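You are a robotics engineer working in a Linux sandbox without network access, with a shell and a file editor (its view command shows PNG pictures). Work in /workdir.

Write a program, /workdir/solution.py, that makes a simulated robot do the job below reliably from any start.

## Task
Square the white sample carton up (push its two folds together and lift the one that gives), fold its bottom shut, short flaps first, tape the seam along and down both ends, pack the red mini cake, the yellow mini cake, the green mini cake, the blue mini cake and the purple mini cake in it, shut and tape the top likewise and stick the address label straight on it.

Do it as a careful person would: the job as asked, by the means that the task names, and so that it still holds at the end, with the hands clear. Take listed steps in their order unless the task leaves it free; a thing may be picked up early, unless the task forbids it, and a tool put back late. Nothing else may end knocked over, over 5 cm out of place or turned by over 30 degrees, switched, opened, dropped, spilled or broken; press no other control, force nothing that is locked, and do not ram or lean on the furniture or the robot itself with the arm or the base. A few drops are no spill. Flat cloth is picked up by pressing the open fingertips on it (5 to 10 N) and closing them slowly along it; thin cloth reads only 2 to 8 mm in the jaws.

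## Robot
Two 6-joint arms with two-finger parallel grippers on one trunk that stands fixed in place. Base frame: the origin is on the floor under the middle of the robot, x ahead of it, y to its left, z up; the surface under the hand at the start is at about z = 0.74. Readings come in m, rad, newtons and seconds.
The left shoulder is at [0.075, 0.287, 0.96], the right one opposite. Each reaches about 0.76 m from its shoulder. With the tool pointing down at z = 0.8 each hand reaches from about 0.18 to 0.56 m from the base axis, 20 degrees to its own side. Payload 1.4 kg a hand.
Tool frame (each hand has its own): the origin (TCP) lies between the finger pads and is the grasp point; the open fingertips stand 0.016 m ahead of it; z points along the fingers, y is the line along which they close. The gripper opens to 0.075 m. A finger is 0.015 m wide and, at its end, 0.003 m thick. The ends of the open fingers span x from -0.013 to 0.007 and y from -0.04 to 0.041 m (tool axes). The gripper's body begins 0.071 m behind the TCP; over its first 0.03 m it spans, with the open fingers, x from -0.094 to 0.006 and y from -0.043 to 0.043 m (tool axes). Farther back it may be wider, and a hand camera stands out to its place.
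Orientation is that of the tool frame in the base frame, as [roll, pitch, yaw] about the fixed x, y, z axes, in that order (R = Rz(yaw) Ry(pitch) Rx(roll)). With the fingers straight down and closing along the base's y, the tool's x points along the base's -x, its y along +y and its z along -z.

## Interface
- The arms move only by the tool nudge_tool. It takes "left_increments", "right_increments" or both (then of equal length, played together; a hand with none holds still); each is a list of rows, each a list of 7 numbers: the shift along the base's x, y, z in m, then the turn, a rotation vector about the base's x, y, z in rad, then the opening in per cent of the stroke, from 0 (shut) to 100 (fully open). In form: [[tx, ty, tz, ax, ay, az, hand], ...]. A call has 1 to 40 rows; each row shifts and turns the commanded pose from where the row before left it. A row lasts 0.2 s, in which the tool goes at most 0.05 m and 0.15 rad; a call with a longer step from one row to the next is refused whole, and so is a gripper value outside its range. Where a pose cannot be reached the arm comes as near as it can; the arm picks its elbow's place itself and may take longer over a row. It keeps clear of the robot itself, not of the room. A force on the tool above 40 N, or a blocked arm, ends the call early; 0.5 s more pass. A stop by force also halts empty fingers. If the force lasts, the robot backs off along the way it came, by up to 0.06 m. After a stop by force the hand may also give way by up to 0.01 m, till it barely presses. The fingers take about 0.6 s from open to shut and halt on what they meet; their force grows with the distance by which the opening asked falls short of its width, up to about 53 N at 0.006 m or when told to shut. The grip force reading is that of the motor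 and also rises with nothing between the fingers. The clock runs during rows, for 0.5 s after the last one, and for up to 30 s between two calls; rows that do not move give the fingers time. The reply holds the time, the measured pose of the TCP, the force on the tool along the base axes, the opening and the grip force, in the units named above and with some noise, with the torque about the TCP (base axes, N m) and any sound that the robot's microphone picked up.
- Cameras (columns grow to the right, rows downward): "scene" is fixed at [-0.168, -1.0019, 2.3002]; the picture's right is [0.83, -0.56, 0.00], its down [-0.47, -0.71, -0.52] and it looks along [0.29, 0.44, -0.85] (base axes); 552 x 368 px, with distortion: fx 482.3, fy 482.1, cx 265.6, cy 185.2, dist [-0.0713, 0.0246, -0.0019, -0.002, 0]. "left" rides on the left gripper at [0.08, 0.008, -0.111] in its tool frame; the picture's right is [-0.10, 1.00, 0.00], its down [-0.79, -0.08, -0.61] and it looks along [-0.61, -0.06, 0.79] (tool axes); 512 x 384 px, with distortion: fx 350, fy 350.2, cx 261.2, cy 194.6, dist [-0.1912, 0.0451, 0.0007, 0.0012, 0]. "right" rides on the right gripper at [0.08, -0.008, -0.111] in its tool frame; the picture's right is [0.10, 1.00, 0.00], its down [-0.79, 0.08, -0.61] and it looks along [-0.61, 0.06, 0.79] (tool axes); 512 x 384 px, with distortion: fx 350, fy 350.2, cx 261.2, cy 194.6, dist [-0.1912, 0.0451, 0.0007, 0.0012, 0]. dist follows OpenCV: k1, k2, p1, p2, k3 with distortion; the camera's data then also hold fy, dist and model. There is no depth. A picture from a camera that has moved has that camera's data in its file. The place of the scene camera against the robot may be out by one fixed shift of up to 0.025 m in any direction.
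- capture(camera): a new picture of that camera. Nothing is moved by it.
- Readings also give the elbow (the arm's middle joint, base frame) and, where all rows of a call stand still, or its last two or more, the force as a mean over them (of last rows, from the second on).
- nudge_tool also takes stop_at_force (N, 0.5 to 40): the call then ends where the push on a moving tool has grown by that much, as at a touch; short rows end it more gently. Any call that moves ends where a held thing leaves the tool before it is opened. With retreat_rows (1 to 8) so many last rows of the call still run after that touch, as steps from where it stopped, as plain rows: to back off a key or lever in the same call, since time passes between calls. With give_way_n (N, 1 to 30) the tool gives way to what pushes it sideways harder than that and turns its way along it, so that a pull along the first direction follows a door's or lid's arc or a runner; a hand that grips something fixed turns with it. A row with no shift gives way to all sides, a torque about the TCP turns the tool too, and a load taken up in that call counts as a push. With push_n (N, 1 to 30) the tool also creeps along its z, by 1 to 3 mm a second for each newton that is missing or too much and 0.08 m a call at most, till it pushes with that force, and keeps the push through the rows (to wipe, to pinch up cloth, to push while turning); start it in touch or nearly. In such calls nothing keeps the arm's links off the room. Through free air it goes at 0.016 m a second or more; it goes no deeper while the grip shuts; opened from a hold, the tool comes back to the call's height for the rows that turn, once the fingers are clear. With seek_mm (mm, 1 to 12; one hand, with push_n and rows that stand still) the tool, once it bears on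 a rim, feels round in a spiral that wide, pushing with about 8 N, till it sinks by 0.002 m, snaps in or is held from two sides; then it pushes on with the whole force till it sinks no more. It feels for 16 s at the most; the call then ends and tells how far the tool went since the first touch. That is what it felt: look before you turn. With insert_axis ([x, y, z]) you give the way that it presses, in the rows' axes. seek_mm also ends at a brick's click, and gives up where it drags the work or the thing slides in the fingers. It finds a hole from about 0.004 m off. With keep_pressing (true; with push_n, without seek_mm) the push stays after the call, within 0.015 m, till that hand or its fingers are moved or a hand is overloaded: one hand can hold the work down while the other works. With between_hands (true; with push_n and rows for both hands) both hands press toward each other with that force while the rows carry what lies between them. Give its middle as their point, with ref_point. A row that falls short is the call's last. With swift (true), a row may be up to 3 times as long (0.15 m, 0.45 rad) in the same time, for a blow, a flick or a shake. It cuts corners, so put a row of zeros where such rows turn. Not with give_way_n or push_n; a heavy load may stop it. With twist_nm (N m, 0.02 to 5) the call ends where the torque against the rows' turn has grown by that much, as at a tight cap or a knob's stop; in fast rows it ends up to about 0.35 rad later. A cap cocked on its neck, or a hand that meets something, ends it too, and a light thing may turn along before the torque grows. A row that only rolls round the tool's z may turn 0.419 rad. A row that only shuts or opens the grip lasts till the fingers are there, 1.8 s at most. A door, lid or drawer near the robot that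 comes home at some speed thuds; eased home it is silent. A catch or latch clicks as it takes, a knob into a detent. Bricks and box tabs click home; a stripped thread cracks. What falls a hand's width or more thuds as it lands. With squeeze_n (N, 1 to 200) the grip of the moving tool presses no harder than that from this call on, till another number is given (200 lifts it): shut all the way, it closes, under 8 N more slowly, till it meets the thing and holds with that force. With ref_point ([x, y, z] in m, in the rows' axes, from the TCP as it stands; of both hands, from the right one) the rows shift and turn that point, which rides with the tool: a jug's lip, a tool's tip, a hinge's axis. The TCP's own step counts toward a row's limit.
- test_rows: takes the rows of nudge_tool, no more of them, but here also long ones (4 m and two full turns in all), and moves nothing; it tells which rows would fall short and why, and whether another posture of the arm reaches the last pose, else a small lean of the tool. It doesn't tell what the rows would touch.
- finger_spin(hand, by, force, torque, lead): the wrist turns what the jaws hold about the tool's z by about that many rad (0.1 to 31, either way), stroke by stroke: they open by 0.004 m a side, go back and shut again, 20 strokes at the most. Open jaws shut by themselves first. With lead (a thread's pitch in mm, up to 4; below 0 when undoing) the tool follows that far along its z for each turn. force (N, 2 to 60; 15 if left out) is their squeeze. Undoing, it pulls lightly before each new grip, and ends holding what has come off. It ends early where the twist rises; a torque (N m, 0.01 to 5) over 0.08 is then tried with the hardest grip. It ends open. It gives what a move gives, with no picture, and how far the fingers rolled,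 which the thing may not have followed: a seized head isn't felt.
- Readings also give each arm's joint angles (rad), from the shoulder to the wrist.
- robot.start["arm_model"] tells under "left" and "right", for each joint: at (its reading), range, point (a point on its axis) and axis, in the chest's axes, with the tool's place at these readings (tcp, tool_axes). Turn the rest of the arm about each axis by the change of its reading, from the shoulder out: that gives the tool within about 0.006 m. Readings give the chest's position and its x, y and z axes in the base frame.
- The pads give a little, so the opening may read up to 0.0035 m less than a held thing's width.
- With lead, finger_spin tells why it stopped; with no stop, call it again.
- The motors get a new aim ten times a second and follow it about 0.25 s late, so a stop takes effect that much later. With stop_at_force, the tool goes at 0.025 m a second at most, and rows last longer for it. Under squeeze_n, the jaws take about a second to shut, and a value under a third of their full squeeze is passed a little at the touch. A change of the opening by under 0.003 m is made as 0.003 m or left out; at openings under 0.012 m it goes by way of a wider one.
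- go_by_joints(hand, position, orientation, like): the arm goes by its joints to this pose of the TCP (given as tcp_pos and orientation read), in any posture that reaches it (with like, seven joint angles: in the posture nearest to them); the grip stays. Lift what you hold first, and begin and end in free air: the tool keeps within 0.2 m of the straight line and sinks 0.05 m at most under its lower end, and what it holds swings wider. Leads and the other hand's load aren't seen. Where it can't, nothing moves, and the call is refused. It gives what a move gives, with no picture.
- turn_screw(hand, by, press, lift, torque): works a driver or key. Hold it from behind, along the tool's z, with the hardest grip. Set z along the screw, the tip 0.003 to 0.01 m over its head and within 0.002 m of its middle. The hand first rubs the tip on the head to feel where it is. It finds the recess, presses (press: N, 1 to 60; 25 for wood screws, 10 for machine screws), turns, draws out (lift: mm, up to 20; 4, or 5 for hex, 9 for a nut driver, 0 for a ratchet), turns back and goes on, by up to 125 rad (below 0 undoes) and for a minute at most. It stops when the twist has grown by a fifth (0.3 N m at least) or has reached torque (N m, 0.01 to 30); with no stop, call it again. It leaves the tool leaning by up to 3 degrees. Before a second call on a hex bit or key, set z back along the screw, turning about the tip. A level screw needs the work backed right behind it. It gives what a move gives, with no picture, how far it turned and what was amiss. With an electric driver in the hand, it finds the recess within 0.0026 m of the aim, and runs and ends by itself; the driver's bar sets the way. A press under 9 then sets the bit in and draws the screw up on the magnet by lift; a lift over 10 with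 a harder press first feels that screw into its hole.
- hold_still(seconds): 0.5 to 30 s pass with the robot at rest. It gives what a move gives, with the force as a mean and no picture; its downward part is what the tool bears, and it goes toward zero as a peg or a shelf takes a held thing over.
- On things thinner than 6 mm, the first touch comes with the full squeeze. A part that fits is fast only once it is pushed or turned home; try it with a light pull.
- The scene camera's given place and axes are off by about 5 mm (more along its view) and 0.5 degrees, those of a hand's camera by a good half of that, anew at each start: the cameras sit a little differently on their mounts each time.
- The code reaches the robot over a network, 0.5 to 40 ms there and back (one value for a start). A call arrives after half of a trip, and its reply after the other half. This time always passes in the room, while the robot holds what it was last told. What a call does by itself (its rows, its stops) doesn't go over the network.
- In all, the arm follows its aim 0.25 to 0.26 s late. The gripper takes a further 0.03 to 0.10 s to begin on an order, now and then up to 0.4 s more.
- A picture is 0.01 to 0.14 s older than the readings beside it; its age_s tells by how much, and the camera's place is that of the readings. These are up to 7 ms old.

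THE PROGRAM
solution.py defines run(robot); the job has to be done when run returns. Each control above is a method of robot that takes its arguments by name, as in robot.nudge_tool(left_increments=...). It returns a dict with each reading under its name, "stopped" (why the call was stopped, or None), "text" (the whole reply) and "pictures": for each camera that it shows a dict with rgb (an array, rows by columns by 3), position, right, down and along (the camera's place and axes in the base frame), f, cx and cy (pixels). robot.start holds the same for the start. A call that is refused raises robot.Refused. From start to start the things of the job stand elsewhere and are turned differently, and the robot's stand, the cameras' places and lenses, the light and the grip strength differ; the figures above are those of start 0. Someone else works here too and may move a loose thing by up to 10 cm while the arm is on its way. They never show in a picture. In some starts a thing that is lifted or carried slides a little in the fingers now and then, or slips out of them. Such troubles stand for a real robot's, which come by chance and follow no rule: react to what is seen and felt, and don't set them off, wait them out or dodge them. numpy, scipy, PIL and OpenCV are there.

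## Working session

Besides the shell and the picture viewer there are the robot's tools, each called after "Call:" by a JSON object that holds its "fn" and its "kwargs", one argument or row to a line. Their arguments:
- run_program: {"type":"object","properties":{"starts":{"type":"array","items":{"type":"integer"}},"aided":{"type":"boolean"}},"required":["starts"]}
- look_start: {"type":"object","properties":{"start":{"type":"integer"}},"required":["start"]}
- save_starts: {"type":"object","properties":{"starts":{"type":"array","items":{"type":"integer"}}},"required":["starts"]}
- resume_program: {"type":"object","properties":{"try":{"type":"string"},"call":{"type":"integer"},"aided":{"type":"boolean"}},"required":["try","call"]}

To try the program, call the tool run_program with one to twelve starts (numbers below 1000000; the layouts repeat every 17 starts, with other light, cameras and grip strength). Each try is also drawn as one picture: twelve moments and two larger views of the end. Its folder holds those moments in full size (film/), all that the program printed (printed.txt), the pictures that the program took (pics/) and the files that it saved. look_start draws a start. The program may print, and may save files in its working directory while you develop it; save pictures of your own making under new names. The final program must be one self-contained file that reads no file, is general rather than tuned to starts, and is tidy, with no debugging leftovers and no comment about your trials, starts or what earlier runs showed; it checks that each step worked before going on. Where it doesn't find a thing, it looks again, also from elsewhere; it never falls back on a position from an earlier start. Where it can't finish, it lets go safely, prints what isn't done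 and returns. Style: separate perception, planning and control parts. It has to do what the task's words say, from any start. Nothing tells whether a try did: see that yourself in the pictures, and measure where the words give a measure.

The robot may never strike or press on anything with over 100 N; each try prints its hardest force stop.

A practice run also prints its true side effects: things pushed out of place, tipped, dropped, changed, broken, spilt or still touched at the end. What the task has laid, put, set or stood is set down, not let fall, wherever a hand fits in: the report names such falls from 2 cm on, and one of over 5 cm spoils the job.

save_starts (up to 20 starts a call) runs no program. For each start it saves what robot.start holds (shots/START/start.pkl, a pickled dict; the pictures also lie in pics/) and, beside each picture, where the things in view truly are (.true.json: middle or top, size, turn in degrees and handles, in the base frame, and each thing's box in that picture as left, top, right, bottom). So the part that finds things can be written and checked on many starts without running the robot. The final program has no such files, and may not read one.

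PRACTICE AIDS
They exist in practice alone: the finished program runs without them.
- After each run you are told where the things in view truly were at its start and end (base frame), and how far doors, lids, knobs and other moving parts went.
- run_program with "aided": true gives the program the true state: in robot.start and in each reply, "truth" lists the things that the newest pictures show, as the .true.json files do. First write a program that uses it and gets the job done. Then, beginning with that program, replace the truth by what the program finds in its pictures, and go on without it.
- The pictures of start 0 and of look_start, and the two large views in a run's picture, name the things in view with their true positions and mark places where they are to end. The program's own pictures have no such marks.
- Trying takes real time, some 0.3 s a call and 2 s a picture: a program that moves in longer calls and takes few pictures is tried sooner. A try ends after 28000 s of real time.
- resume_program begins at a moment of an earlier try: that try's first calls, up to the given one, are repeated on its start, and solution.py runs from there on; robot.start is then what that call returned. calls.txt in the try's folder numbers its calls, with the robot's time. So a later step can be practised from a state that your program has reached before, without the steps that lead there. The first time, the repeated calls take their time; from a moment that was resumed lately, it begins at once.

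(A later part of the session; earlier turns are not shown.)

```bash
cd /workdir/dev; cat control.py planning.py things.py
```

```text
from views import *


# =====================================================================================
# Control: moving the arms
# =====================================================================================
STROKE = 0.075
TIP = vec(0, 0, 0.016)
STIFFNESS = vec(80, 80, 80, 10, 10, 10)
LEANS = np.array([expm(unit(axis) * angle * DEG) for angle in (3, 6, 10, 15, 22) for axis in itertools.product((0, -1, 1), repeat=3) if any(axis)])


class Step:
    """A true pose of the tool, the force that it is to exert there at one of its points, and its opening."""

    def __init__(self, T, force=(0, 0, 0), at=TIP, opening=None, torque=(0, 0, 0)):
        self.T, self.at, self.opening = T, at, opening
        self.wrench = np.r_[force, cross(T[:3, :3] @ at, force) + torque]

    def shifted(self, shift):
        step = Step(shifted(self.T, shift), at=self.at, opening=self.opening)
        step.wrench = self.wrench
        return step

    def toward(self, other, part):
        step = Step(moved(self.T, difference(self.T, other.T) * part), opening=self.opening + (other.opening - self.opening) * part)
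        step.wrench = self.wrench + (other.wrench - self.wrench) * part
        return step


def poses_at(points, attitudes, held=TIP):
    """Poses by (point, attitude) that bring a point of the tool to each of the points."""
    T = np.tile(np.eye(4), (len(points), len(attitudes), 1, 1))
    T[..., :3, :3], T[..., :3, 3] = attitudes, np.asarray(points)[:, None] - attitudes @ held
    return T


def jacobian(hand, q):
    T, places, axes = chain(hand, q)
    return np.c_[np.cross(axes, T[:3, 3] - places), axes].T


class Arms:
    """Both arms, moved in true coordinates through their calibrated models."""

    def __init__(self, robot):
        self.robot = robot
        self.reading = robot.start
        self.model = {hand: ArmModel(hand) for hand in SIDE}
        self.aim, self.goal, self.bias = {}, {}, {hand: np.zeros(3) for hand in SIDE}
        self.adrift = set()
        for hand in SIDE:
            self.stay(hand, STROKE)

    def stay(self, hand, opening=None):
        """Take the place where the hand has got to as its aim."""
        self.aim[hand] = self.read_pose(hand)
        self.goal[hand] = Step(self.where(hand), opening=self.goal[hand].opening if opening is None else opening)

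    def adopt(self, models):
        self.model = models
        for hand in SIDE:
            self.goal[hand].T = models[hand].true_pose(inverse(hand, self.aim[hand]))

    def joints(self, hand):
        return np.delete(np.array(self.reading[hand + "_joint angles"], float), 2)

    def read_pose(self, hand):
        return pose(self.reading[hand + "_tcp_pos"], Rotation.from_euler("xyz", self.reading[hand + "_orientation"]).as_matrix())

    def where(self, hand):
        """The true pose of the tool."""
        return self.model[hand].true_pose(self.joints(hand))

    def aimed(self, hand):
        return self.goal[hand].T

    def width(self, hand):
        return self.reading[hand + "_grip_width"]

    def force(self, hand):
        return np.array(self.reading[hand + "_contact_force"], float)

    def pushing(self, hand, at=TIP):
        """The force that the tool exerts at one of its points, judged by how far the joints have given way."""
        q = self.joints(hand)
        J, T, (mass, centre) = jacobian(hand, q), forward(hand, q), self.model[hand].load
        torques = STIFFNESS * (inverse(hand, self.aim[hand]) - q) - J.T @ Step(T, 9.81 * mass * EZ, centre).wrench
        J = J[:3] + np.cross(J[3:].T, T[:3, :3] @ at).T
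        friction = vec(0.5, 0.8, 0.8, 0.2, 0.12, 0.12)
        return np.linalg.lstsq(J.T / friction[:, None], torques / friction, rcond=None)[0]

    def look(self, camera):
        picture = self.robot.capture(camera=camera)["pictures"][camera]
        return View(picture, camera, self.joints(camera), self.model[camera]) if camera in SIDE else View(picture)

    def within_reach(self, hand, T, at=TIP):
        """The pose, or if that is beyond reach, the one least turned about a point of the tool that is not."""
        if self.model[hand].margin(T) > -0.01:
            return T
        poses = poses_at([tf(T, at)], LEANS @ T[:3, :3], at)[0]
        return poses[np.argmax(np.minimum(self.model[hand].margin(poses), 0))]

    def command_joints(self, hand, step):
        q = self.model[hand].joints_for(step.T)
        if min((q - JOINT_LOW).min(), (JOINT_HIGH - q).min()) < -0.12:
            raise Failure("a pose is beyond the reach of the %s arm" % hand)
        mass, centre = self.model[hand].load
        q = q + jacobian(hand, q).T @ (step.wrench + Step(step.T, 9.81 * mass * EZ, centre).wrench) / STIFFNESS
        return np.clip(q, JOINT_LOW + 0.002, JOINT_HIGH - 0.002)

    def command_for(self, hand, step):
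        return forward(hand, self.command_joints(hand, step))

    def commands_for(self, steps):
        """Pairs (commanded pose, step) for each hand, with more of them where a row would be too long."""
        commands = {hand: [(self.aim[hand], None)] for hand in steps}
        for row in zip(*steps.values()):
            changes = [difference(commands[hand][-1][0], self.command_for(hand, step)) for hand, step in zip(steps, row)]
            parts = 1 + int(max(max(norm(d[:3]) / 0.049, norm(d[3:]) / 0.148) for d in changes))
            for hand, step, d in zip(steps, row, changes):
                commands[hand] += [(moved(commands[hand][-1][0], d * (k + 1) / parts), step) for k in range(parts)]
        return {hand: pairs[1:] for hand, pairs in commands.items()}

    def play(self, steps, **options):
        """Send equally long lists of steps, one per hand. Returns why the motion was cut short, or None."""
        commands = self.commands_for(steps)
        for first in range(0, max(map(len, commands.values())), 40):
            arguments = dict(options)
            for hand in steps:
                rows = arguments[hand + "_increments"] = []
                for T, step in commands[hand][first:first + 40]:
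                    rows.append(difference(self.aim[hand], T).tolist() + [100 * min(1, max(0, step.opening / STROKE))])
                    self.aim[hand], self.goal[hand] = T, step
            self.reading = self.robot.nudge_tool(**arguments)
            short = re.search(r"out of reach[^\n]*?row (\d+)[^\n]*", self.reading["text"])
            if self.reading["stopped"] or short:
                self.adrift.update(steps)
                for hand in steps:
                    if self.reading["stopped"]:
                        self.stay(hand)
                    else:
                        self.aim[hand], self.goal[hand] = commands[hand][first + int(short[1]) - 1]
                return self.reading["stopped"] or short[0]
        return None

    def follow(self, paths, speed=0.12, turn=0.5, rest=0, **options):
        """Lead each hand through its poses or steps, all hands in step, at up to speed (m/s) and turn (rad/s)."""
        count = max(map(len, paths.values()))
        paths = {hand: [self.goal[hand]] + [s if isinstance(s, Step) else Step(s) for s in list(path) + [path[-1]] * (count - len(path))]
                 for hand, path in paths.items()}
        seconds = np.full(count, 1e-6)
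        for hand, path in paths.items():
            for k, (a, b) in enumerate(zip(path, path[1:])):
                b.T, b.opening = self.within_reach(hand, b.T, b.at), a.opening if b.opening is None else b.opening
                d, sent = difference(a.T, b.T), difference(self.command_for(hand, a), self.command_for(hand, b))
                seconds[k] = max(seconds[k], norm(d[:3]) / speed, norm(d[3:]) / turn, norm(sent[:3]) / 0.21, norm(sent[3:]) / 0.64,
                                 norm(b.wrench[:3] - a.wrench[:3]) / 15, abs(b.opening - a.opening) / 0.125)
        clock = np.r_[0, np.cumsum(seconds)]
        rows = int(np.ceil(clock[-1] / 0.2))
        places = np.interp(np.r_[np.arange(1, rows + 1) / rows, [1] * rest] * clock[-1], clock, np.arange(count + 1))
        return self.play({hand: [path[k].toward(path[k + 1], place - k) for place in places for k in [min(int(place), count - 1)]]
                          for hand, path in paths.items()}, **options)

    def go(self, hand, *path, **options):
        return self.follow({hand: path}, **options)

    def postures_along(self, hand, postures, count=40):
        """Evenly spaced postures from the present one through the given ones."""
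        postures = [self.model[hand].joints_for(self.aimed(hand))] + list(postures)
        knots = np.r_[0, np.cumsum([np.abs(b - a).max() + 1e-9 for a, b in zip(postures, postures[1:])])]
        return np.array([np.interp(np.linspace(0, knots[-1], count + 1)[1:], knots, joint) for joint in np.transpose(postures)]).T

    def swing(self, routes, opening=None, speed=0.21, turn=0.64):
        """Move by the joints through lists of postures, both hands at once."""
        paths = {}
        for hand, postures in routes.items():
            along, self.bias[hand] = self.postures_along(hand, postures), np.zeros(3)
            start, end = self.goal[hand].opening, (opening or {}).get(hand, self.goal[hand].opening)
            paths[hand] = [Step(self.model[hand].true_pose(q), opening=width) for q, width in zip(along, np.linspace(start, end, len(along)))]
        return self.follow(paths, speed, turn)

    def jump(self, hand, q, goal=None):
        """A quick move through free air to joint readings. After it the commanded pose is known for sure."""
        T = forward(hand, q)
        self.reading = self.robot.go_by_joints(hand=hand, position=T[:3, 3].tolist(), like=np.insert(q, 2, 0).tolist(),
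                                               orientation=Rotation.from_matrix(T[:3, :3]).as_euler("xyz").tolist())
        self.aim[hand], self.goal[hand] = T, goal or Step(self.model[hand].true_pose(q), opening=self.goal[hand].opening)
        if self.reading["stopped"]:
            self.stay(hand)
        else:
            self.adrift.discard(hand)
        return self.reading["stopped"]

    def heard(self, sound):
        return sound in str(self.reading.get("heard"))

    def grip(self, hand, opening, rows=3, **options):
        step = self.goal[hand].toward(self.goal[hand], 0)
        step.opening = opening
        return self.play({hand: [step] * rows}, **options)

    def rest(self, seconds=0.5):
        self.reading = self.robot.hold_still(seconds=seconds)

    def settle(self, targets, tolerance=0.0015, tries=3):
        """Make up for the joints' friction till the tools truly stand at their targets."""
        for _ in range(tries):
            errors = {hand: difference(self.where(hand), T) for hand, T in targets.items()}
            off = {hand: d for hand, d in errors.items() if norm(d[:3]) > tolerance or norm(d[3:]) > 10 * tolerance}
            if not off:
                break
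            self.follow({hand: [moved(self.aimed(hand), 0.8 * d)] for hand, d in off.items()})

    def track(self, legs, free=np.eye(3), gain=0.6, meanwhile=None, **options):
        """Follow legs of steps, one leg a call, and make up along the free directions for where the tools fall short.
        Another hand may take plain steps meanwhile."""
        for leg in legs:
            for hand in leg:
                self.bias[hand] = self.bias[hand] @ np.transpose(free) @ free
            paths = {hand: [step.shifted(self.bias[hand]) for step in steps] for hand, steps in leg.items()}
            stop = self.follow({**paths, **(meanwhile or {})}, **options)
            if stop:
                raise Failure("an arm was stopped: %s" % stop)
            for hand, steps in leg.items():
                short = tf(steps[-1].T, steps[-1].at) - tf(self.where(hand), steps[-1].at)
                self.bias[hand] = np.clip(self.bias[hand] + gain * (short @ np.transpose(free)) @ free, -0.03, 0.03)
from survey import *


# =====================================================================================
# Planning: clearances and paths
# =====================================================================================
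def balls(a, b, radius, count):
    """A row of spheres (x, y, z, radius) from a to b."""
    return np.c_[np.linspace(a, b, count), np.full(count, radius)]


def hand_balls(hand, opening):
    """Spheres that cover the gripper and its camera in the tool frame; the first four are the fingers' ends."""
    half = opening / 2
    fingers = [(x, side * (half + y), z, r) for x, y, z, r in (
        (-0.002, 0, 0.011, 0.005), (-0.004, 0, -0.004, 0.009), (-0.009, 0.001, -0.024, 0.014), (-0.008, 0.007, -0.052, 0.015),
        (-0.035, 0.007, -0.052, 0.015), (-0.06, 0.007, -0.066, 0.013)) for side in (-1, 1)]
    body = [(x, y, -0.088, 0.02) for x in (-0.012, -0.044, -0.076) for y in (-0.027, 0, 0.027)]
    camera = vec(0.08, 0.008 * SIDE[hand], -0.115)
    return np.vstack([fingers, body, balls((-0.044, 0, -0.125), (-0.044, 0, -0.18), 0.038, 3),
                      balls((0, 0, -0.112), camera, 0.008, 5)[:-1], np.r_[camera, 0.018]])


def turns(axis, angles):
    """Rotations about a coordinate axis by many angles."""
    i, j = (axis + 1) % 3, (axis + 2) % 3
    R = np.zeros((len(angles), 3, 3))
    R[:, axis, axis] = 1
    R[:, i, i] = R[:, j, j] = np.cos(angles)
    R[:, j, i] = np.sin(angles)
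    R[:, i, j] = -R[:, j, i]
    return R


def arm_balls(model, postures, in_hand):
    """Centres (posture, sphere, xyz) and radii of the spheres of a hand and of its arm."""
    s, q = -SIDE[model.hand], np.atleast_2d(postures) + model.zeros
    R = turns(2, s * q[:, 0])
    shoulder = arm_base(model.hand) + 0.02 * R[:, :, 0]
    R = R @ turns(1, q[:, 1])
    elbow = shoulder + 0.264 * R[:, :, 2]
    R = R @ turns(1, q[:, 2] - PI / 2)
    heel, knuckle = elbow + 0.06 * R[:, :, 2] + 0.06 * R[:, :, 0], elbow + R @ vec(0.245, 0, 0.06)
    R = R @ turns(1, q[:, 3])
    wrist = knuckle + 0.074 * R[:, :, 0]
    motor = wrist + 0.066 * R[:, :, 2]
    R = R @ turns(2, -s * (q[:, 4] - PI / 2)) @ turns(0, s * q[:, 5]) @ TOOL_AXES
    tool = wrist[:, None] + (in_hand[:, :3] + WRIST_TO_TCP) @ R.transpose(0, 2, 1)
    links = ([motor, (motor + knuckle) / 2] + list(np.linspace(knuckle, heel, 5)) + list(np.linspace(elbow, shoulder, 5)[:3]))
    radii = [0.04, 0.036] + [0.042] * 5 + [0.048] * 3
    return tf(model.base, np.concatenate([tool, np.stack(links, 1)], 1)), np.r_[in_hand[:, 3], radii]


@functools.lru_cache(None)
def box_edges(*half):
    pieces = []
    for axis, a, b in itertools.product(range(3), (-1, 1), (-1, 1)):
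        marks = [np.roll([place, a, b], axis) * half for place in np.linspace(-1, 1, round(half[axis] / 0.014) + 1)]
        pieces += zip(marks, marks[1:])
    return np.array(pieces)


class Block:
    """A box-shaped solid, given by its range along each axis of a frame."""

    def __init__(self, T, x, y, z, colour=None):
        self.T, self.colour = T @ pose((sum(x) / 2, sum(y) / 2, sum(z) / 2)), colour
        self.half = np.abs([x[1] - x[0], y[1] - y[0], z[1] - z[0]]) / 2

    def local(self, points):
        return (points - self.T[:3, 3]) @ self.T[:3, :3]

    def outside(self, local):
        return np.abs(local) - self.half

    def distance(self, points):
        outside = self.outside(self.local(points))
        return np.sqrt((np.maximum(outside, 0) ** 2).sum(-1)) + np.minimum(outside.max(-1), 0)

    def crossings(self, eye, rays):
        middle, half = -eye[:, None] / rays, self.half[:, None] / np.abs(rays)
        return (middle - half).max(0), (middle + half).min(0)

    def hit(self, eye, rays):
        """After how many of its lengths each ray from the eye meets the solid."""
        first, last = self.crossings(self.local(eye), self.T[:3, :3].T @ rays.T + 1e-12)
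        return np.where((first < last) & (first > 0), first, np.inf)

    def edges(self):
        """Pieces of the edges, by (piece, end, xyz)."""
        return tf(self.T, box_edges(*self.half.round(5)))


class Drum(Block):
    """A cylinder about the z axis of a frame."""

    def __init__(self, T, radius, z, colour=None):
        super().__init__(T, (-radius, radius), (-radius, radius), z, colour)

    def outside(self, local):
        return np.stack([np.hypot(local[..., 0], local[..., 1]), np.abs(local[..., 2])], -1) - self.half[1:]

    def crossings(self, eye, rays):
        first, last = super().crossings(eye, rays)
        square = rays[0] ** 2 + rays[1] ** 2
        middle = -eye[:2] @ rays[:2] / square
        half = np.sqrt(np.maximum(middle ** 2 + (self.half[0] ** 2 - eye[:2] @ eye[:2]) / square, 0))
        return np.maximum(first, middle - half), np.minimum(last, middle + half)

    def edges(self):
        rim = np.array([[heading(k * PI / 7), heading((k + 1) * PI / 7)] for k in range(14)])
        return tf(self.T, np.concatenate([rim + EZ, rim - EZ]) * self.half)


class Solid(list):
    """Blocks that stand fixed."""

    def blocks(self):
        return self


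TABLE = Solid([Block(np.eye(4), (-2, 2), (-2, 2), (0, TABLE_Z))])
TRUNK = Solid([Block(np.eye(4), (-0.3, 0.163), (-0.44, 0.44), (0.7, 0.863)), Block(np.eye(4), (-0.1, 0.04), (-0.055, 0.055), (0.8, 2))])


def gaps(centres, radii, blocks):
    """For each posture, the least distance between its spheres and the blocks."""
    return np.min([(block.distance(centres) - radii).min(-1) for block in blocks], 0)


def gaps_between(a, b):
    """For each posture, the least distance between two sets of spheres."""
    (A, ra), (B, rb) = a, b
    square = (A ** 2).sum(-1)[:, :, None] + (B ** 2).sum(-1)[:, None] - 2 * A @ B.transpose(0, 2, 1)
    return (np.sqrt(np.maximum(square, 0)) - ra[:, None] - rb).min((1, 2))


class Room:
    """Judges the postures of one arm among the obstacles and beside the other arm."""

    def __init__(self, model, in_hand, blocks, other=None):
        self.model, self.in_hand, self.blocks, self.other = model, in_hand, blocks, other

    def clearance(self, postures):
        centres, radii = own = arm_balls(self.model, postures, self.in_hand)
        column = np.tile(arm_base(self.model.hand) - vec(0, 0.07)[:, None] * EZ, (len(centres), 1, 1))
        root = np.concatenate([centres[:, -3:], column], 1), vec(0.06, 0.06, 0.06, 0.074, 0.055)
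        count = len(self.in_hand)
        gap = np.min([gaps(*own, self.blocks), gaps_between((centres[:, :count], radii[:count]), root), wrist_reach(postures) - 0.08], 0)
        return gap if self.other is None else np.minimum(gap, gaps_between(own, self.other))

    def route(self, start, goal, wanted=0.025, tries=600):
        """Postures that lead from start to goal by straight joint moves, or None."""
        ends, spare = np.array([start, goal]), self.clearance([start, goal]) - 0.003

        def free(a, b):
            q = np.linspace(a, b, int(np.abs(b - a).max() / 0.04) + 2)
            needed = np.minimum(wanted, (spare + 0.04 * np.abs(q[:, None] - ends).max(-1)).min(1))
            return bool((self.clearance(q) >= needed).all())

        if free(start, goal):
            return [goal]
        random = np.random.default_rng(0)
        trees = [[start]], [[goal]]
        for k in range(tries):
            centre = start + (goal - start) * random.random() + vec(0, -0.25, -0.1, 0, 0, 0)
            target = np.clip(centre + random.normal(0, min(0.8, 0.2 + k / 200), 6), JOINT_LOW + 0.08, JOINT_HIGH - 0.08)
            target[2] = max(target[2], 0.7)
            reached = []
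            for tree in trees:
                path = min(tree, key=lambda path: norm(path[-1] - target))
                for part in (1, 0.4):
                    q = path[-1] + (target - path[-1]) * part
                    if free(path[-1], q):
                        tree.append(path + [q])
                        reached += [tree[-1]] * (part == 1)
                        break
            if len(reached) == 2:
                path = reached[0] + reached[1][-2::-1]
                for _ in range(3):
                    path = [q for a, b in zip(path, path[1:]) for q in (a, (a + b) / 2)] + [goal]
                    short, k = [start], 0
                    while k < len(path) - 1:
                        k = next(j for j in range(len(path) - 1, k, -1) if j == k + 1 or free(path[k], path[j]))
                        short.append(path[k])
                    path = short
                return path[1:]
        return None
from planning import *


# =====================================================================================
# The things of the job
# =====================================================================================
LENGTH, WIDTH, HEIGHT, FLAP, CARD = 0.2435, 0.1735, 0.101, 0.086, 0.0035
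SHORT_HEIGHT = HEIGHT - 2 * CARD
END, TOP, FLOOR = (LENGTH + CARD) / 2, (HEIGHT + CARD) / 2, (CARD - SHORT_HEIGHT) / 2
LEFT_FLAP, RIGHT_FLAP, NEAR_FLAP, FAR_FLAP = (1, 0, -1), (1, 0, 1), (1, 1, -1), (1, 1, 1)
LONG_FLAPS, SHORT_FLAPS = (NEAR_FLAP, FAR_FLAP), (LEFT_FLAP, RIGHT_FLAP)
FLAT = 88 * DEG


class Thing:
    """Something on the table. Its blocks keep the arms away; its solids say how it looks.
    SIZE is its extent about its MIDDLE, and TURN how far it has to be turned either way to look for it."""
    MIDDLE, SIZE, TURN = vec(0, 0, 0), 0.1, PI

    def __init__(self, T):
        self.T = T

    @property
    def middle(self):
        return tf(self.T, self.MIDDLE)

    def at(self, x, y, z):
        return tf(self.T, (x, y, z))

    def moved_to(self, T):
        twin = copy.copy(self)
        twin.T = T
        return twin


class Carton(Thing):
    """The carton's frame lies in its middle, x along the seam and z through the end that is being worked on.
    Flaps are named (end, axis, side); their angles count inward from the wall. Shear is what it lacks of being square."""
    SIZE, TURN = 0.25, 80 * DEG

    def __init__(self, T, flaps=None, shear=0.0):
        super().__init__(T)
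        self.shear = shear
        self.flaps = dict(flaps or {(end, axis, side): 0.0 for end in (1, -1) for axis in (0, 1) for side in (1, -1)})

    def folded(self, flaps):
        return Carton(self.T, {**self.flaps, **flaps}, self.shear)

    def closed(self, angle=PI / 2):
        """The carton with level short flaps and the long ones at the angle."""
        return self.folded({key: angle if key in LONG_FLAPS else PI / 2 for key in LONG_FLAPS + SHORT_FLAPS})

    def sheared(self, shear):
        """The carton with another shear; a lying one keeps the wall under it in place."""
        return lying_carton(*footing(self), shear, self.flaps) if self.lies else Carton(self.T, self.flaps, shear)

    @property
    def lies(self):
        return abs(self.T[2, 2]) < 0.5

    @property
    def shut(self):
        return min(self.flaps[key] for key in LONG_FLAPS) > 75 * DEG

    @property
    def gapes(self):
        """Whether the opening is square and the long flaps lean well away from it."""
        return max(self.flaps[key] for key in LONG_FLAPS) < -12 * DEG and abs(self.shear) < 5 * DEG

    @property
    def traps_short_flaps(self):
        return min(self.flaps[key] for key in SHORT_FLAPS) > 68 * DEG and self.flaps[FAR_FLAP] > 28 * DEG

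    def other_end(self):
        """The same carton with its frame turned to the other end."""
        flaps = {(-end, axis, -side if axis else side): angle for (end, axis, side), angle in self.flaps.items()}
        return Carton(self.T @ pose(R=rx(PI)), flaps, -self.shear)

    def hinge(self, end, axis, side):
        """Frame on a flap's crease: x outward, z along the wall toward the flap."""
        skew = rz(-self.shear)
        if axis:
            middle, outward = skew[:, 1] * WIDTH / 2 * side + end * HEIGHT / 2 * EZ, side * EY
        else:
            middle, outward = EX * LENGTH / 2 * side + end * SHORT_HEIGHT / 2 * EZ, side * skew[:, 0]
        return self.T @ pose(middle, frame(end * EZ, x=outward))

    def flap(self, key, angle=None):
        """The crease's frame, turned inward with its flap."""
        return self.hinge(*key) @ pose(R=ry(-(self.flaps[key] if angle is None else angle)))

    def blocks(self, without=(), without_walls=(), trim=0.0):
        blocks = []
        for key in self.flaps:
            half, height = (WIDTH, LENGTH)[key[1]] / 2 - trim, (SHORT_HEIGHT, HEIGHT)[key[1]]
            if key[0] == 1 and key not in without_walls:
                blocks.append(Block(self.hinge(*key), (-CARD / 2, CARD / 2), (-half, half), (-height, 0), "white"))
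            if key not in without:
                blocks.append(Block(self.flap(key), (-CARD / 2, CARD / 2), (2 * trim - half, half - 2 * trim), (trim, FLAP), "white"))
        return blocks

    def solids(self):
        return self.blocks(trim=0.002)

    def points(self):
        """Points on the outlines of the walls and flaps."""
        outline = np.array([(0, y, z) for y in np.linspace(-1, 1, 7) for z in (-1, 0, 1)])
        return np.concatenate([tf(block.T, outline * block.half) for block in self.blocks()])


def on_table(place, yaw=0.0, height=0.0):
    return pose((place[0], place[1], TABLE_Z + height), rz(yaw))


def lying(yaw):
    """Axes of a carton that lies on a long wall with its working end toward the robot."""
    return rz(yaw) @ rx(PI / 2)


def lying_carton(place, yaw, shear, flaps=None):
    """A carton on its long wall, the middle of that wall at the place."""
    middle = vec(np.sin(shear) * WIDTH / 2, CARD / 2 + max(0.003, np.cos(shear) * WIDTH / 2), 0)
    return Carton(pose((place[0], place[1], TABLE_Z), lying(yaw)) @ pose(middle), flaps, shear)


def footing(carton):
    """Place and yaw of the wall on which a carton lies."""
    return carton.at(-np.sin(carton.shear) * WIDTH / 2, 0, 0)[:2], azimuth(carton.T[:3, 0])


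def ready_to_pack(site):
    """A carton that stands on its shut bottom with its long flaps spread."""
    return Carton(site @ pose(TOP * EZ, rx(PI))).closed().other_end().folded({key: -25 * DEG for key in LONG_FLAPS})


class Gun(Thing):
    """The tape gun's frame lies in its roller, x from the handle to the roller, y toward the roll and z along the roller."""
    MASS, CENTRE, MIDDLE = 0.42, vec(-0.125, 0.045, 0), vec(-0.1415, 0.0505, 0)
    ROLLER, HALF_WIDTH, SIZE, THICKNESS = 0.012, 0.029, 0.16, 0.012
    BALLS = np.vstack([balls((0, 0, -0.015), (0, 0, 0.015), 0.015, 2), balls((-0.03, 0.012, 0), (-0.055, 0.015, 0), 0.027, 2),
                       [np.r_[vec(-0.1045, 0.059, 0) + 0.031 * heading(a), 0.029] for a in np.arange(8) * PI / 4],
                       balls((-0.15, 0.005, -0.011), (-0.15, 0.09, -0.011), 0.018, 3), balls((-0.17, 0.032, 0), (-0.283, 0.032, 0), 0.017, 5)])

    @classmethod
    def lying_at(cls, place, yaw):
        return cls(on_table(place, yaw, cls.HALF_WIDTH) @ pose(-cls.MIDDLE))

    def points(self):
        return tf(self.T, [(x, y, z) for z in (-0.025, 0.025) for x, y in (
            (0.012, 0), (-0.02, 0.04), (-0.06, -0.005), (-0.06, 0.09), (-0.1045, 0.113), (-0.15, 0.095), (-0.15, 0), (-0.22, 0.032), (-0.295, 0.032))])

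    def blocks(self):
        return [Block(self.T, (-0.158, -0.05), (0.0, 0.113), (-0.029, 0.029)), Block(self.T, (-0.06, 0.012), (-0.012, 0.04), (-0.029, 0.029)),
                Block(self.T, (-0.295, -0.15), (0.021, 0.043), (-0.029, 0.017))]

    def solids(self):
        axle = self.T @ pose((-0.1045, 0.059, 0))
        return [Block(self.T, (-0.293, -0.166), (0.023, 0.043), (-0.016, 0.016), "red"),
                Drum(axle, 0.036, (0.02, 0.0235), "red"), Drum(axle, 0.054, (-0.025, 0.023), "brown")]


class Cake(Thing):
    """A mini cake; its frame lies in the middle of its base."""
    RADIUS, HEIGHT, MIDDLE, SIZE, TURN = 0.0275, 0.04, vec(0, 0, 0.02), 0.06, 0
    MASS, CENTRE, THICKNESS = 0.015, MIDDLE, 0.03
    BALLS = np.array([np.r_[0.009 * heading(a)[:2], 0.02, 0.02] for a in np.arange(4) * PI / 2])

    def __init__(self, T, colour):
        super().__init__(T)
        self.colour = colour

    def blocks(self):
        return [Drum(self.T, self.RADIUS, (0, self.HEIGHT))]

    def solids(self):
        return [Drum(self.T, 0.0255, (0.026, 0.037), self.colour), Drum(self.T, 0.008, (0.03, 0.0372), self.colour),
                Drum(self.T, 0.0272, (0.009, 0.027), "white")]


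class Feeder(Thing):
    """The label feeder; its frame lies in the middle of the label, x from the free end inward."""
    LABEL, HEIGHT, MIDDLE = vec(0.114, 0.076), 0.075, vec(0.02, 0, -0.02)

    def blocks(self):
        return [Block(self.T, (-0.033, 0.087), (-0.06, 0.06), (-self.HEIGHT, 0)), self.solids()[1]]

    def solids(self):
        return [Block(self.T, (-0.026, 0.081), (-0.058, 0.058), (-self.HEIGHT, -0.001), "black"),
                Block(self.T, (-0.057, 0.057), (-0.038, 0.038), (-0.0005, 0), "white")]


class Bench(Thing):
    """The table top; its frame lies on the near edge, x inward."""

    def inside(self, points):
        """How far points lie behind the near edge."""
        return tf(inv(self.T), points)[..., 0]

    def blocks(self):
        return [Block(self.T, (0.68, 1), (-1, 1), (0, 0.2))]


class Board(Thing):
    """The board with the instructions; its frame lies in the middle of its foot, x away from the robot."""

    def blocks(self):
        return [Block(self.T @ pose(R=ry(12 * DEG)), (0, 0.2), (-0.23, 0.23), (-0.1, 0.33))]


def carried(T, spheres):
    return np.c_[tf(T, spheres[:, :3]), spheres[:, 3]]


def separation(a, b):
    """How far apart two places of a thing are, with turns counted in."""
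    return norm(a.middle - b.middle) + 0.1 * norm(difference(a.T, b.T)[3:])


def stands_at(thing, site, distance, angle):
    off = difference(thing.T, site)
    return norm(off[:2]) < distance and abs(off[5]) < angle
```

```bash
cd /workdir/dev; cat finders.py; cat drive.py
```

```text
from things import *


# =====================================================================================
# Perception: finding the things
# =====================================================================================
COLOURS = ("red", "yellow", "green", "blue", "purple")
HUES = {"red": (0, 14, 0.5), "brown": (30, 9, 0.56), "yellow": (47, 9, 0.56), "green": (100, 32, 0.3),
        "blue": (225, 18, 0.52), "purple": (302, 26, 0.33), "wood": (35, 14, 0.18)}
WOOD = vec(0.96, 0.85, 0.72)
SOUGHT = {"gun": Gun.lying_at((0, 0), 0), "carton": lying_carton((0, 0), -PI / 2, FLAT), "feeder": Feeder(on_table((0, 0), 0, Feeder.HEIGHT)),
          **{colour: Cake(on_table((0, 0)), colour) for colour in COLOURS}}


class Palette:
    """What white looks like to a hand's camera, and which of its pixels the open gripper covers."""

    def __init__(self, views):
        grid = plane_grid(on_table((0, 0)), (0.3, 0.7), (-0.8, 0.4), 0.01)
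        rgb = np.concatenate([view.sample(view.rgb, view.project(grid)).reshape(-1, 3) for view in views]) + 1.0
        r, g, b = np.log(rgb).T
        self.white = np.median(rgb[(rgb[:, 0] > 100) & (np.abs(r - b - 0.32) < 0.17) & (2 * g > r + b)], 0) / WOOD
        value = np.sort([(view.rgb / self.white).max(2) for view in views], 0)
        dark = cv2.morphologyEx(((value[-2] < 0.5) & (value[-4] < 0.4)).astype(np.uint8), cv2.MORPH_CLOSE, np.ones((15, 15)))
        self.gripper = cv2.dilate(dark, np.ones((9, 9))) > 0


class Evidence:
    """What the pixels of a view say about colours and edges. Dark pixels on the spheres (of the other arm) say nothing."""

    def __init__(self, view, palette, spheres=None, on_wood=None):
        self.view, self.maps = view, {}
        self.rgb = cv2.GaussianBlur((view.rgb / palette.white).astype(np.float32), (0, 0), 0.7)
        height, width = self.rgb.shape[:2]
        pixels = np.mgrid[1.5:height:4, 1.5:width:4][::-1].transpose(1, 2, 0)
        rays = view.rays(pixels.reshape(-1, 2))
        rays /= np.linalg.norm(rays, axis=1)[:, None]

        def as_image(values):
            return cv2.resize(values.reshape(pixels.shape[:2]).astype(np.float32), (width, height))

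        hidden = palette.gripper
        if spheres is not None:
            centres, radii = spheres[0][0] - view.eye, spheres[1] + 0.008
            behind = (rays @ centres.T > np.sqrt(np.maximum((centres ** 2).sum(1) - radii ** 2, 0))).any(1)
            hidden = hidden | (cv2.dilate(as_image(behind) * (self.rgb.max(2) < 0.5), np.ones((9, 9))) > 0)
        self.known = np.pad(~hidden[3:-3, 3:-3], 3).astype(np.float32)
        ground = view.eye + rays * ((TABLE_Z - view.eye[2]) / np.minimum(rays[:, 2:], -1e-6))
        self.on_wood = 1.0 if on_wood is None else as_image(on_wood(ground))

    def colour(self, name):
        """An image that is 1 where the view speaks for this colour and -1 where it speaks against it."""
        if name not in self.maps:
            hue, saturation, value = cv2.split(cv2.cvtColor(self.rgb, cv2.COLOR_RGB2HSV))
            if name == "white":
                pale = saturation < 0.18
                verdict = np.where(pale, 0.15 + 0.85 * self.on_wood, np.minimum(self.colour("brown"), 0)) * (value > 0.28)
            elif name == "black":
                verdict = np.where((value < 0.45) & (saturation * value < 0.15), 1, -1)
            else:
                middle, spread, least = HUES[name]
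                verdict = np.where((np.abs(wrap(hue - middle, 360)) < spread) & (saturation > least) & (saturation * value > 0.07), 1, -1)
            self.maps[name] = (verdict * self.known).astype(np.float32)
        return self.maps[name]

    def shades(self, blur):
        """Brightness, warmth and greenness, blurred."""
        if blur not in self.maps:
            mixture = np.array([[0.3, 0.4, 0.3], [1.5, 0, -1.5], [-0.75, 1.5, -0.75]], np.float32)
            self.maps[blur] = cv2.GaussianBlur(cv2.transform(np.log(self.rgb + 0.08), mixture), (0, 0), blur)
        return self.maps[blur]

    def colour_at(self, name, points):
        """The verdicts on a colour at points given by (row, column, xyz)."""
        return self.view.sample(self.colour(name), self.view.project(points))

    def edges_at(self, pieces, blur):
        """How clearly pieces of edge, given by (row, column, end, xyz), show; below 0 where they do not."""
        ends = self.view.project(pieces).astype(np.float32)
        first, along = ends[:, :, 0], ends[:, :, 1] - ends[:, :, 0]
        across = along[..., ::-1] * np.float32([1, -1]) * (blur / (np.linalg.norm(along, axis=-1, keepdims=True) + 1e-6))
        spots = [first + part * along for part in (0.15, 0.5, 0.85)]
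        steps = np.array([self.view.sample(self.shades(blur), uv + across) - self.view.sample(self.shades(blur), uv - across) for uv in spots])
        contrast = np.maximum(np.linalg.norm(steps.mean(0), axis=-1) - 0.7 * np.sqrt(steps.var(0).sum(-1)), 0)
        return (contrast / (contrast + 0.12) - 0.2) * self.view.sample(self.known, spots[0]) * self.view.sample(self.known, spots[2])


class Outline:
    """Spots on the faces and pieces of the edges of a thing that can be seen from an eye."""
    EDGE_WIDTH = 0.04

    def __init__(self, thing, eye, solids=None, count=26):
        solids = solids or thing.solids()
        step = 2 * thing.SIZE / count
        screen = pose(thing.middle, frame(thing.middle - eye, x=(0.31, 0.53, 0.17)))
        rays = plane_grid(screen, (-thing.SIZE, thing.SIZE), (-thing.SIZE, thing.SIZE), step).reshape(-1, 3) - eye
        pieces = np.concatenate([solid.edges() for solid in solids])
        reach = np.array([solid.hit(eye, np.r_[rays, pieces.mean(1) - eye]) for solid in solids])
        nearest, colours = reach.min(0), np.array([solid.colour for solid in solids])[reach[:, :len(rays)].argmin(0)]
        self.pieces, nearest = pieces[nearest[len(rays):] > 0.998], nearest[:len(rays)]
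        self.spots = {colour: eye + rays[chosen] * nearest[chosen, None] for colour in set(colours)
                      for chosen in [(colours == colour) & np.isfinite(nearest)] if chosen.any()}
        self.area = step ** 2
        ends = (self.pieces - eye) @ screen[:3, :3]
        ends = ends[..., :2] / ends[..., 2:]
        length = np.linalg.norm(ends[:, 1] - ends[:, 0], axis=1) + 1e-9
        along, offset = (ends[:, 1] - ends[:, 0]) / length[:, None], ends.mean(1)[:, None] - ends.mean(1)
        overlap = ((along @ along.T) ** 8 * np.exp(-((offset * along[:, ::-1] * (1, -1)).sum(2) / 0.012) ** 2)
                   * np.maximum(1 - np.abs((offset * along).sum(2)) / length, 0))
        self.edge_areas = self.EDGE_WIDTH * np.minimum(length * norm(thing.middle - eye), 0.04) / np.maximum(overlap.sum(1), 1)

    def agreement(self, evidence, moves, blur=None):
        """For each of the moves, the area (m2) of the thing that the evidence then speaks for; with a blur, edges count too."""
        def after(points):
            return (points.reshape(-1, 3) @ moves[:, :3, :3].transpose(0, 2, 1) + moves[:, None, :3, 3]).reshape(len(moves), *points.shape)

        total = self.area * sum(evidence.colour_at(colour, after(spots)).sum(1) for colour, spots in self.spots.items())
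        if blur and len(self.pieces):
            total = total + evidence.edges_at(after(self.pieces), blur) @ self.edge_areas
        return total


def slides(about, xs, ys, angles):
    """All moves along the table by these shifts and turns."""
    x, y, angle = (values.ravel() for values in np.meshgrid(xs, ys, angles))
    moves = np.tile(np.eye(4), (len(x), 1, 1))
    moves[:, :3, :3] = turns(2, angle)
    moves[:, :3, 3] = about - moves[:, :3, :3] @ about + np.c_[x, y, 0 * x]
    return moves


def around(reach, step):
    return np.arange(-round(reach / step), round(reach / step) + 1) * step


def agreement(thing, evidences, blur, moves=np.eye(4)[None]):
    solids = thing.solids()
    return sum(Outline(thing, evidence.view.eye, solids).agreement(evidence, moves, blur) for evidence in evidences)


def nudged(thing, evidences, step, blur):
    """The thing slid to the nearest place where it agrees best with the pictures."""
    for _ in range(3):
        steps = around(2 * step, step)
        moves = slides(thing.middle, steps, steps, steps / (0.6 * thing.SIZE) if thing.TURN else [0])
        last, thing = thing, thing.moved_to(moves[agreement(thing, evidences, blur, moves).argmax()] @ thing.T)
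        if separation(last, thing) < 1.9 * step:
            break
    return thing


def rough_places(thing, evidences, reach, turn, count, eye=None, free=None):
    """The likeliest distinct places of a thing, by colours alone, within a reach (x, y) and a turn of where it is thought to be."""
    step = 0.008 + 0.04 * thing.SIZE
    moves = slides(thing.middle, around(reach[0], step), around(reach[1], step), around(turn, step / (0.6 * thing.SIZE)))
    if free:
        moves = moves[free((moves @ np.r_[thing.middle, 1])[:, :3])]
    scores = np.zeros(len(moves))
    for evidence in evidences:
        outline = Outline(thing, evidence.view.eye if eye is None else eye, count=18)
        shown = np.flatnonzero(evidence.view.shows(evidence.view.project((moves @ np.r_[thing.middle, 1])[:, :3]), -80))
        for chosen in np.array_split(shown, len(shown) // 2000 + 1) if len(shown) else ():
            scores[chosen] += outline.agreement(evidence, moves[chosen])
    marks, places = np.concatenate([moves @ np.r_[thing.middle + 0.5 * thing.SIZE * side * EX, 1] for side in (-1, 1)], 1), []
    for _ in range(count):
        places.append(thing.moved_to(moves[scores.argmax()] @ thing.T))
        scores[np.linalg.norm(marks - marks[scores.argmax()], axis=1) < 3 * step] = -9
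    return places


def likeness(thing, evidences, shown=0.6):
    """The share of a thing's surface that has its colours, of what the pictures show; that counts as no less than `shown` of one view."""
    spots = [(evidence, colour, points[None]) for evidence in evidences for colour, points in Outline(thing, evidence.view.eye).spots.items()]
    fitting = np.concatenate([evidence.colour_at(colour, points)[0] > 0 for evidence, colour, points in spots])
    visible = sum(evidence.view.sample(evidence.known, evidence.view.project(points)).sum() for evidence, _, points in spots)
    return fitting.sum() / max(visible, shown * len(fitting) / len(evidences))


def find(thing, evidences, reach=0.12, turn=35 * DEG, shown=0.6):
    """A rigid thing near where it is thought to be, or None."""
    found = rough_places(thing, evidences, (reach, reach), min(turn, thing.TURN), 2)
    for step, blur in ((0.004, 3), (0.001, 1.2)):
        found = [nudged(thing, evidences, step, blur) for thing in found]
    thing = max(found, key=lambda thing: agreement(thing, evidences, 1.2))
    return thing if likeness(thing, evidences, shown) > 0.6 else None


def reshaped(carton, expected, evidences, reach, turn, step, blur):
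    """The carton with the shear and the flap angles, within a reach of its own, that agree best with the pictures."""
    def worth(variant):
        surprise = sum(abs(variant.flaps[key] - expected.flaps[key]) for key in variant.flaps) + abs(variant.shear - expected.shear)
        return agreement(variant, evidences, blur) - 0.002 * surprise

    if carton.shut:
        return nudged(carton.closed(), evidences, step, blur)
    shears = np.unique(np.minimum(carton.shear + around(reach / 2.5, turn / 1.5), FLAT))
    carton = max((nudged(carton.sheared(shear), evidences, step, blur) for shear in shears), key=worth)
    for key in () if carton.shear > 60 * DEG else LONG_FLAPS + SHORT_FLAPS:
        angles = np.unique(np.clip(carton.flaps[key] + around(reach, turn), -60 * DEG, (80 if key in LONG_FLAPS else 104) * DEG))
        carton = max((carton.folded({key: angle}) for angle in angles), key=worth)
    return nudged(carton, evidences, step, blur)


def find_carton(guesses, evidences):
    """The carton, starting from guesses of its state; the first is the likeliest."""
    results = []
    for guess in guesses:
        found = [nudged(carton, evidences, 0.006, 4) for carton in [guess] + rough_places(guess, evidences, (0.13, 0.13), 35 * DEG, 2)]
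        carton = max(found, key=lambda carton: agreement(carton, evidences, 4))
        for reach, turn, step, blur in ((48, 8, 0.004, 3), (32, 4, 0.002, 2), (4, 2, 0.001, 1.3)):
            carton = reshaped(carton, guess, evidences, reach * DEG, turn * DEG, step, blur)
        results.append(carton)
    return max(results, key=lambda carton: agreement(carton, evidences, 1.3) + 0.005 * (carton is results[0])
               + 0.05 * carton.shut * taped_share(carton, evidences, -0.115, 0.115))


def find_border(evidences, T, reach, turn, half_length, inner, outer):
    """The frame, near T, of a straight border on the table with one colour (name, sign) behind it and another before it."""
    moves = T @ slides(vec(0, 0, 0), around(reach[0], 0.005), around(reach[1], 0.02), around(turn, 0.004 / half_length))
    band = np.array([(x, y, 0, 1) for x in (0.003, 0.012, 0.03) for y in np.linspace(-half_length, half_length, 14)])
    scores = 0
    for (colour, sign), side in ((inner, 1), (outer, -1)):
        points = ((band * (side, 1, 1, 1)) @ moves.transpose(0, 2, 1))[..., :3]
        scores = scores + sign * np.tanh(sum(evidence.colour_at(colour, points) for evidence in evidences) / 2).sum(1)
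    return moves[scores.argmax()]


def showing(evidences, point):
    return [evidence for evidence in evidences if evidence.view.shows(evidence.view.project(point), -30)]


def has_left(thing, evidence):
    """Whether bare wood shows where a thing is thought to be."""
    spots = Outline(thing, evidence.view.eye).spots
    return np.concatenate([(evidence.colour_at("wood", points[None]) > 0) & (evidence.colour_at(colour, points[None]) < 0)
                           for colour, points in spots.items()], 1).mean() > 0.6


def find_moved(things, evidences):
    """Those of the named things that have left their places and show elsewhere."""
    moved_things = {}
    for name, thing in things.items():
        views = [evidence for evidence in evidences if has_left(thing, evidence)]
        found = find(thing, views, shown=0.8) if views else None
        if found and separation(found, thing) > 0.02:
            moved_things[name] = found
    return moved_things


def stays(thing, evidences):
    """Whether what little the pictures show of a thing is where it is thought to be."""
    return likeness(thing, evidences, 0.05) > 0.6


def find_anywhere(thing, evidences, bench, others):
    """A rigid thing anywhere on the bench beside the other things, from views of the whole table, or None."""
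    def free(points):
        return np.all([np.abs(bench.inside(points) - 0.3) < 0.3] + [block.distance(points) > 0 for other in others for block in other.blocks()], 0)

    thing = thing.moved_to(shifted(thing.T, np.r_[vec(0.48, -0.2) - thing.middle[:2], 0]))
    places = rough_places(thing, evidences, (0.32, 0.68), thing.TURN, 3, thing.middle + 2 * EZ, free)
    found = [find(place, showing(evidences, place.middle), 0.02, 10 * DEG) for place in places if showing(evidences, place.middle)]
    return max(filter(None, found), key=lambda thing: agreement(thing, showing(evidences, thing.middle), 1.2), default=None)


def find_things(evidences):
    """Whatever views of the whole table show of the things as they are laid out for the job."""
    bench = Bench(find_border(evidences, on_table((0.28, -0.2)), (0.2, 0), 16 * DEG, 0.55, ("wood", 1), ("wood", -1)))
    board = Board(find_border(evidences, bench.T @ pose((0.52, 0, 0)), (0.08, 0.22), 12 * DEG, 0.2, ("white", 1), ("wood", 1)))
    things = {"bench": bench, "board": board}
    for name, thing in SOUGHT.items():
        thing = find_anywhere(thing, evidences, bench, things.values())
        if thing:
            things[name] = thing
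    return things


def share(colour, evidences, T, x_range, y_range):
    """The share of a rectangle in the xy plane of T that has the colour, in the view from its z side that shows most of that."""
    grid = plane_grid(T, x_range, y_range, 0.003)
    return max([(evidence.colour_at(colour, grid) > 0).mean() for evidence in evidences
                if unit(evidence.view.eye - T[:3, 3]) @ T[:3, 2] > 0.2], default=0)


def holds(carton, colour, evidences):
    """Whether the top of a cake shows inside the open carton."""
    return share(colour, evidences, carton.T @ pose((FLOOR + 0.035) * EZ), (-0.115, 0.115), (-0.08, 0.08)) > 0.015


def taped_share(carton, evidences, first, last):
    """The share of the seam between two places along it on which tape shows."""
    return share("brown", evidences, carton.T @ pose(TOP * EZ), (first, last), (-0.007, 0.008))


def taped_depth(carton, evidences, side):
    """How far the tape reaches down an end wall."""
    wall = carton.T @ pose((side * END, 0, TOP), frame(side * EX, x=-EZ))
    depths = np.arange(0.015, 0.05, 0.003)
    return next((depth for depth in depths if share("brown", evidences, wall, (depth, depth + 0.001), (-0.05, 0.05)) < 0.25), depths[-1])
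"""dev driver: truth-backed finders, checkpoints, dry world"""
import glob, time, copy
import job as J
from job import *
from lab import Lab, log, pickle, os, sys, traceback
from lab2 import true_carton
np.set_printoptions(precision=3,suppress=True,linewidth=200)
import worker as W
def relabel(c,guess):
    best=None
    for s in ((1,1,1),(1,-1,-1),(-1,1,-1),(-1,-1,1)):
        T=c.T@pose(R=np.diag(s).astype(float)); score=np.trace(T[:3,:3].T@guess.T[:3,:3])
        if best is None or score>best[0]: best=(score,Carton(T,{(e*s[2],a,d*s[a]):v for (e,a,d),v in c.flaps.items()},c.shear*s[2]))
    return best[1]
def truth_carton(truth):
    """frame with z toward the top end"""
    loc={'left':-EX,'right':EX,'front':EY,'back':-EY}
    shear=(90-truth.get('right wall',truth.get('left wall'))['now'])*DEG; best=None
    for sh in (shear,-shear):
        c=Carton(np.eye(4),None,sh); P=[];Q=[]
        for k,t in truth.items():
            w=k.split()
            if k=='carton': P.append(c.hinge(1,1,1)[:3,3]*vec(1,1,0)); Q.append(t['centre'])
            elif w[-1]=='flap':
                key=(1 if w[1]=='top' else -1,int(w[0] in('front','back')),int(loc[w[0]].sum())); P.append(c.hinge(*key)[:3,3]); Q.append(t['pivot']); c.flaps[key]=t['now']*DEG
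            elif w[-1]=='wall': P.append(c.hinge(1,int(w[0]=='back'),int(loc[w[0]].sum()))[:3,3]*vec(1,1,0)); Q.append(t['centre'])
        P,Q=np.array(P),np.array(Q); R,e=Rotation.align_vectors(Q-Q.mean(0),P-P.mean(0)); R=R.as_matrix(); c.T=pose(Q.mean(0)-R@P.mean(0),R)
        if best is None or e<best[0]: best=(e,c)
    return best[1],best[0]
def show(c):
    f=lambda e:' '.join('%d'%round(c.flaps[(e,)+k[1:]]/DEG) for k in (LEFT_FLAP,RIGHT_FLAP,NEAR_FLAP,FAR_FLAP))
    return 'at %s yaw %.1f z%s shear %.1f LRNF %s / %s'%(c.T[:3,3],azimuth(c.T[:3,0])/DEG,c.T[:3,2].round(2),c.shear/DEG,f(1),f(-1))
def err(t,x): return 'NONE' if x is None else '%.0f %.0f %.1f'%(*(x.middle-t.middle)[:2]*1000,difference(t.T,x.T)[5]/DEG*bool(x.TURN))
def cerr(t,c): return err(t,c)+' z%.0f sh%.1f fl '%((c.T-t.T)[2,3]*1000,(c.shear-t.shear)/DEG)+' '.join('%.0f'%((c.flaps[k]-t.flaps[k])/DEG) for k in SHORT_FLAPS+LONG_FLAPS)
NAMES=['survey','upend','bottom','turn',*COLOURS,'top','label']
def true_thing(lab,name,near):
    if name=='gun': t=lab.truth['red tape gun']; return Gun.lying_at(t['centre'],t['yaw']*DEG)
    if name=='feeder': t=lab.truth['address label']; return Feeder(pose(t['centre'],rz((t['yaw']+90)*DEG)))
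    if name in COLOURS: return Cake(on_table(min(lab.cakes if lab.n>60 else lab.all_cakes.values(),key=lambda t:norm(t['centre']-near.middle))['centre']),name)
    fresh={k:t for k,t in lab.truth.items() if t['n']>lab.n-2 or lab.n<60}
    c,e=truth_carton({**{k:t for k,t in lab.truth.items() if 'wall' in k and not any('wall' in f for f in fresh)},**fresh})
    for k,t in lab.truth.items():
        w=k.split()
        if w[-1]=='flap': c.flaps[(1 if w[1]=='top' else -1,int(w[0] in('front','back')),1 if w[0] in('right','front') else -1)]=t['now']*DEG
    return relabel(c,near)
class Stop(Exception): pass
class DevJob(Job):
    stage=0; troubles=0; limit=99
    def true(s,name,near):
        try: return true_thing(s.arms.robot,name,near)
        except Exception: return None
    def keep(s,kind,**k):
        a=s.arms; pickle.dump(dict(kind=kind,views=k.pop('views',None) or [e.view for e in s.seen],n=a.robot.n,arms=[a.spheres(h,a.where(h)) for h in SIDE],things=dict(s.things),**k),open('see_%03d_%s.pkl'%(a.robot.n,kind),'wb'))
    def survey(s):
        def cal(views):
            m=calibrate(views); s.views=views; log('MISFIT %.2f'%m[1]); return m
        W.calibrate=cal; super().survey(); true={k:s.true(k,s.things[k]) for k in SOUGHT}
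        s.keep('things',views=s.__dict__.pop('views'),true={**s.things,**true})
        log('FOUND',*['%s %s [%s]'%(k,s.things[k].middle[:2].round(2),true[k] and err(true[k],s.things[k])) for k in SOUGHT])
    def see_carton(s,*g,**k):
        guesses=g or s.guesses or [s.carton]; before=dict(s.things); c=super().see_carton(*g,**k); t=s.true('carton',c)
        log('SEE',s.arms.robot.n,sys._getframe(1).f_code.co_name,show(c),'off',err(guesses[0],c),'like %.2f'%likeness(c,s.seen),'ERR',t and cerr(t,c))
        for n in ('gun',*COLOURS):
            if s.things.get(n) is not before.get(n): log('MOVED',n,err(before[n],s.things[n]))
        s.keep('carton',expected=guesses[0],guesses=guesses,true=t or c)
        if not k: checkpoint(s)
        return c
    def still_there(s,name,hand,*a,**k):
        e=s.things[name]
        try: return super().still_there(name,hand,*a,**k)
        finally:
            x=s.things.get(name); t=s.true(name,x or e); log('THING',s.arms.robot.n,name,'off',err(e,x),'like %.2f'%likeness(x or e,s.seen),'ERR',t and err(t,x)); s.keep(name if name not in COLOURS else 'cake',expected=e,true=t or x)
    def lift(s,hand,name,*a):
        if name=='gun': log('STAYS %.2f'%likeness(s.things[name],s.seen,.05)); s.keep('near',expected=s.things[name],true=s.things[name])
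        log('LIFT',s.arms.robot.n,hand,name,'width %.4f'%s.arms.width(hand)); super().lift(hand,name,*a)
    def is_taped(s):
        if not s.carton.shut: return False
        a=taped_share(s.carton,s.seen,-.115,.115),taped_depth(s.carton,s.seen,-1); r=super().is_taped()
        log('TAPE %.2f %.3f'%a,'%.3f'%taped_depth(s.carton,s.seen,1),r); s.keep('tape',expected=s.carton,true=s.carton); return r
    def recover(s):
        log('RECOVER',s.arms.robot.n)
        try: super().recover()
        except Exception: log(traceback.format_exc()); raise
    def attempt(s,step,tries=6):
        def f():
            try: step()
            except (Failure,s.arms.robot.Refused) as e:
                log('TROUBLE',s.arms.robot.n,e,'<',*[x.name+':%d'%x.lineno for x in traceback.extract_tb(e.__traceback__)[1:]]); s.arms.look('scene'); s.troubles+=1
                if s.troubles>s.limit: raise Stop
                raise
        return super().attempt(f,tries)
def checkpoint(job):
    a=job.arms; lab=a.robot; d={k:v for k,v in a.__dict__.items() if k not in('robot','reading')}
    for f in glob.glob('ck_%03d_*'%lab.n): os.remove(f)
    pickle.dump(dict(arms=d,job={k:v for k,v in job.__dict__.items() if k not in('arms','things','seen','troubles','limit')},n=lab.n,truth=lab.truth,cakes=lab.cakes,all_cakes=lab.all_cakes,
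        reading={k:v for k,v in a.reading.items() if k!='pictures'}),open('ck_%03d_%s.pkl'%(lab.n,(NAMES+['end'])[job.stage]),'wb'))
def load_checkpoint(job,lab,f):
    d=pickle.load(open(f,'rb')); job.arms.__dict__.update(d['arms']); job.arms.reading=d['reading']; job.things=job.arms.things; job.__dict__.update(d['job'])
    lab.n,lab.truth,lab.cakes,lab.all_cakes=d['n'],d['truth'],d['cakes'],d['all_cakes']
def run(robot,ck=None,until=None,limit=5):
    lab=Lab(robot); t0=time.time()
    if ck:
        class S: start=pickle.load(open(ck,'rb'))['reading']
        job=DevJob(S); job.arms.robot=lab; load_checkpoint(job,lab,ck); job.look(SIDE)
    else: job=DevJob(lab)
    job.limit=limit; steps=job.steps(); last=NAMES.index(until)+1 if until else len(steps)
    try:
        while job.stage<last and job.attempt(steps[job.stage][1]):
            log('DONE',lab.n,NAMES[job.stage],'t=%.0f real=%.0f cpu=%.0f'%(job.arms.reading['time'],time.time()-t0,time.process_time())); job.stage+=1; checkpoint(job)
        if job.stage==len(steps): job.attempt(job.return_gun,3); job.park(*SIDE)
        print('reached',(NAMES+['end'])[job.stage])
    except Exception as e:
        isinstance(e,Stop) or log(traceback.format_exc()); print('FAILED',lab.n,NAMES[min(job.stage,10)],repr(e))
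```

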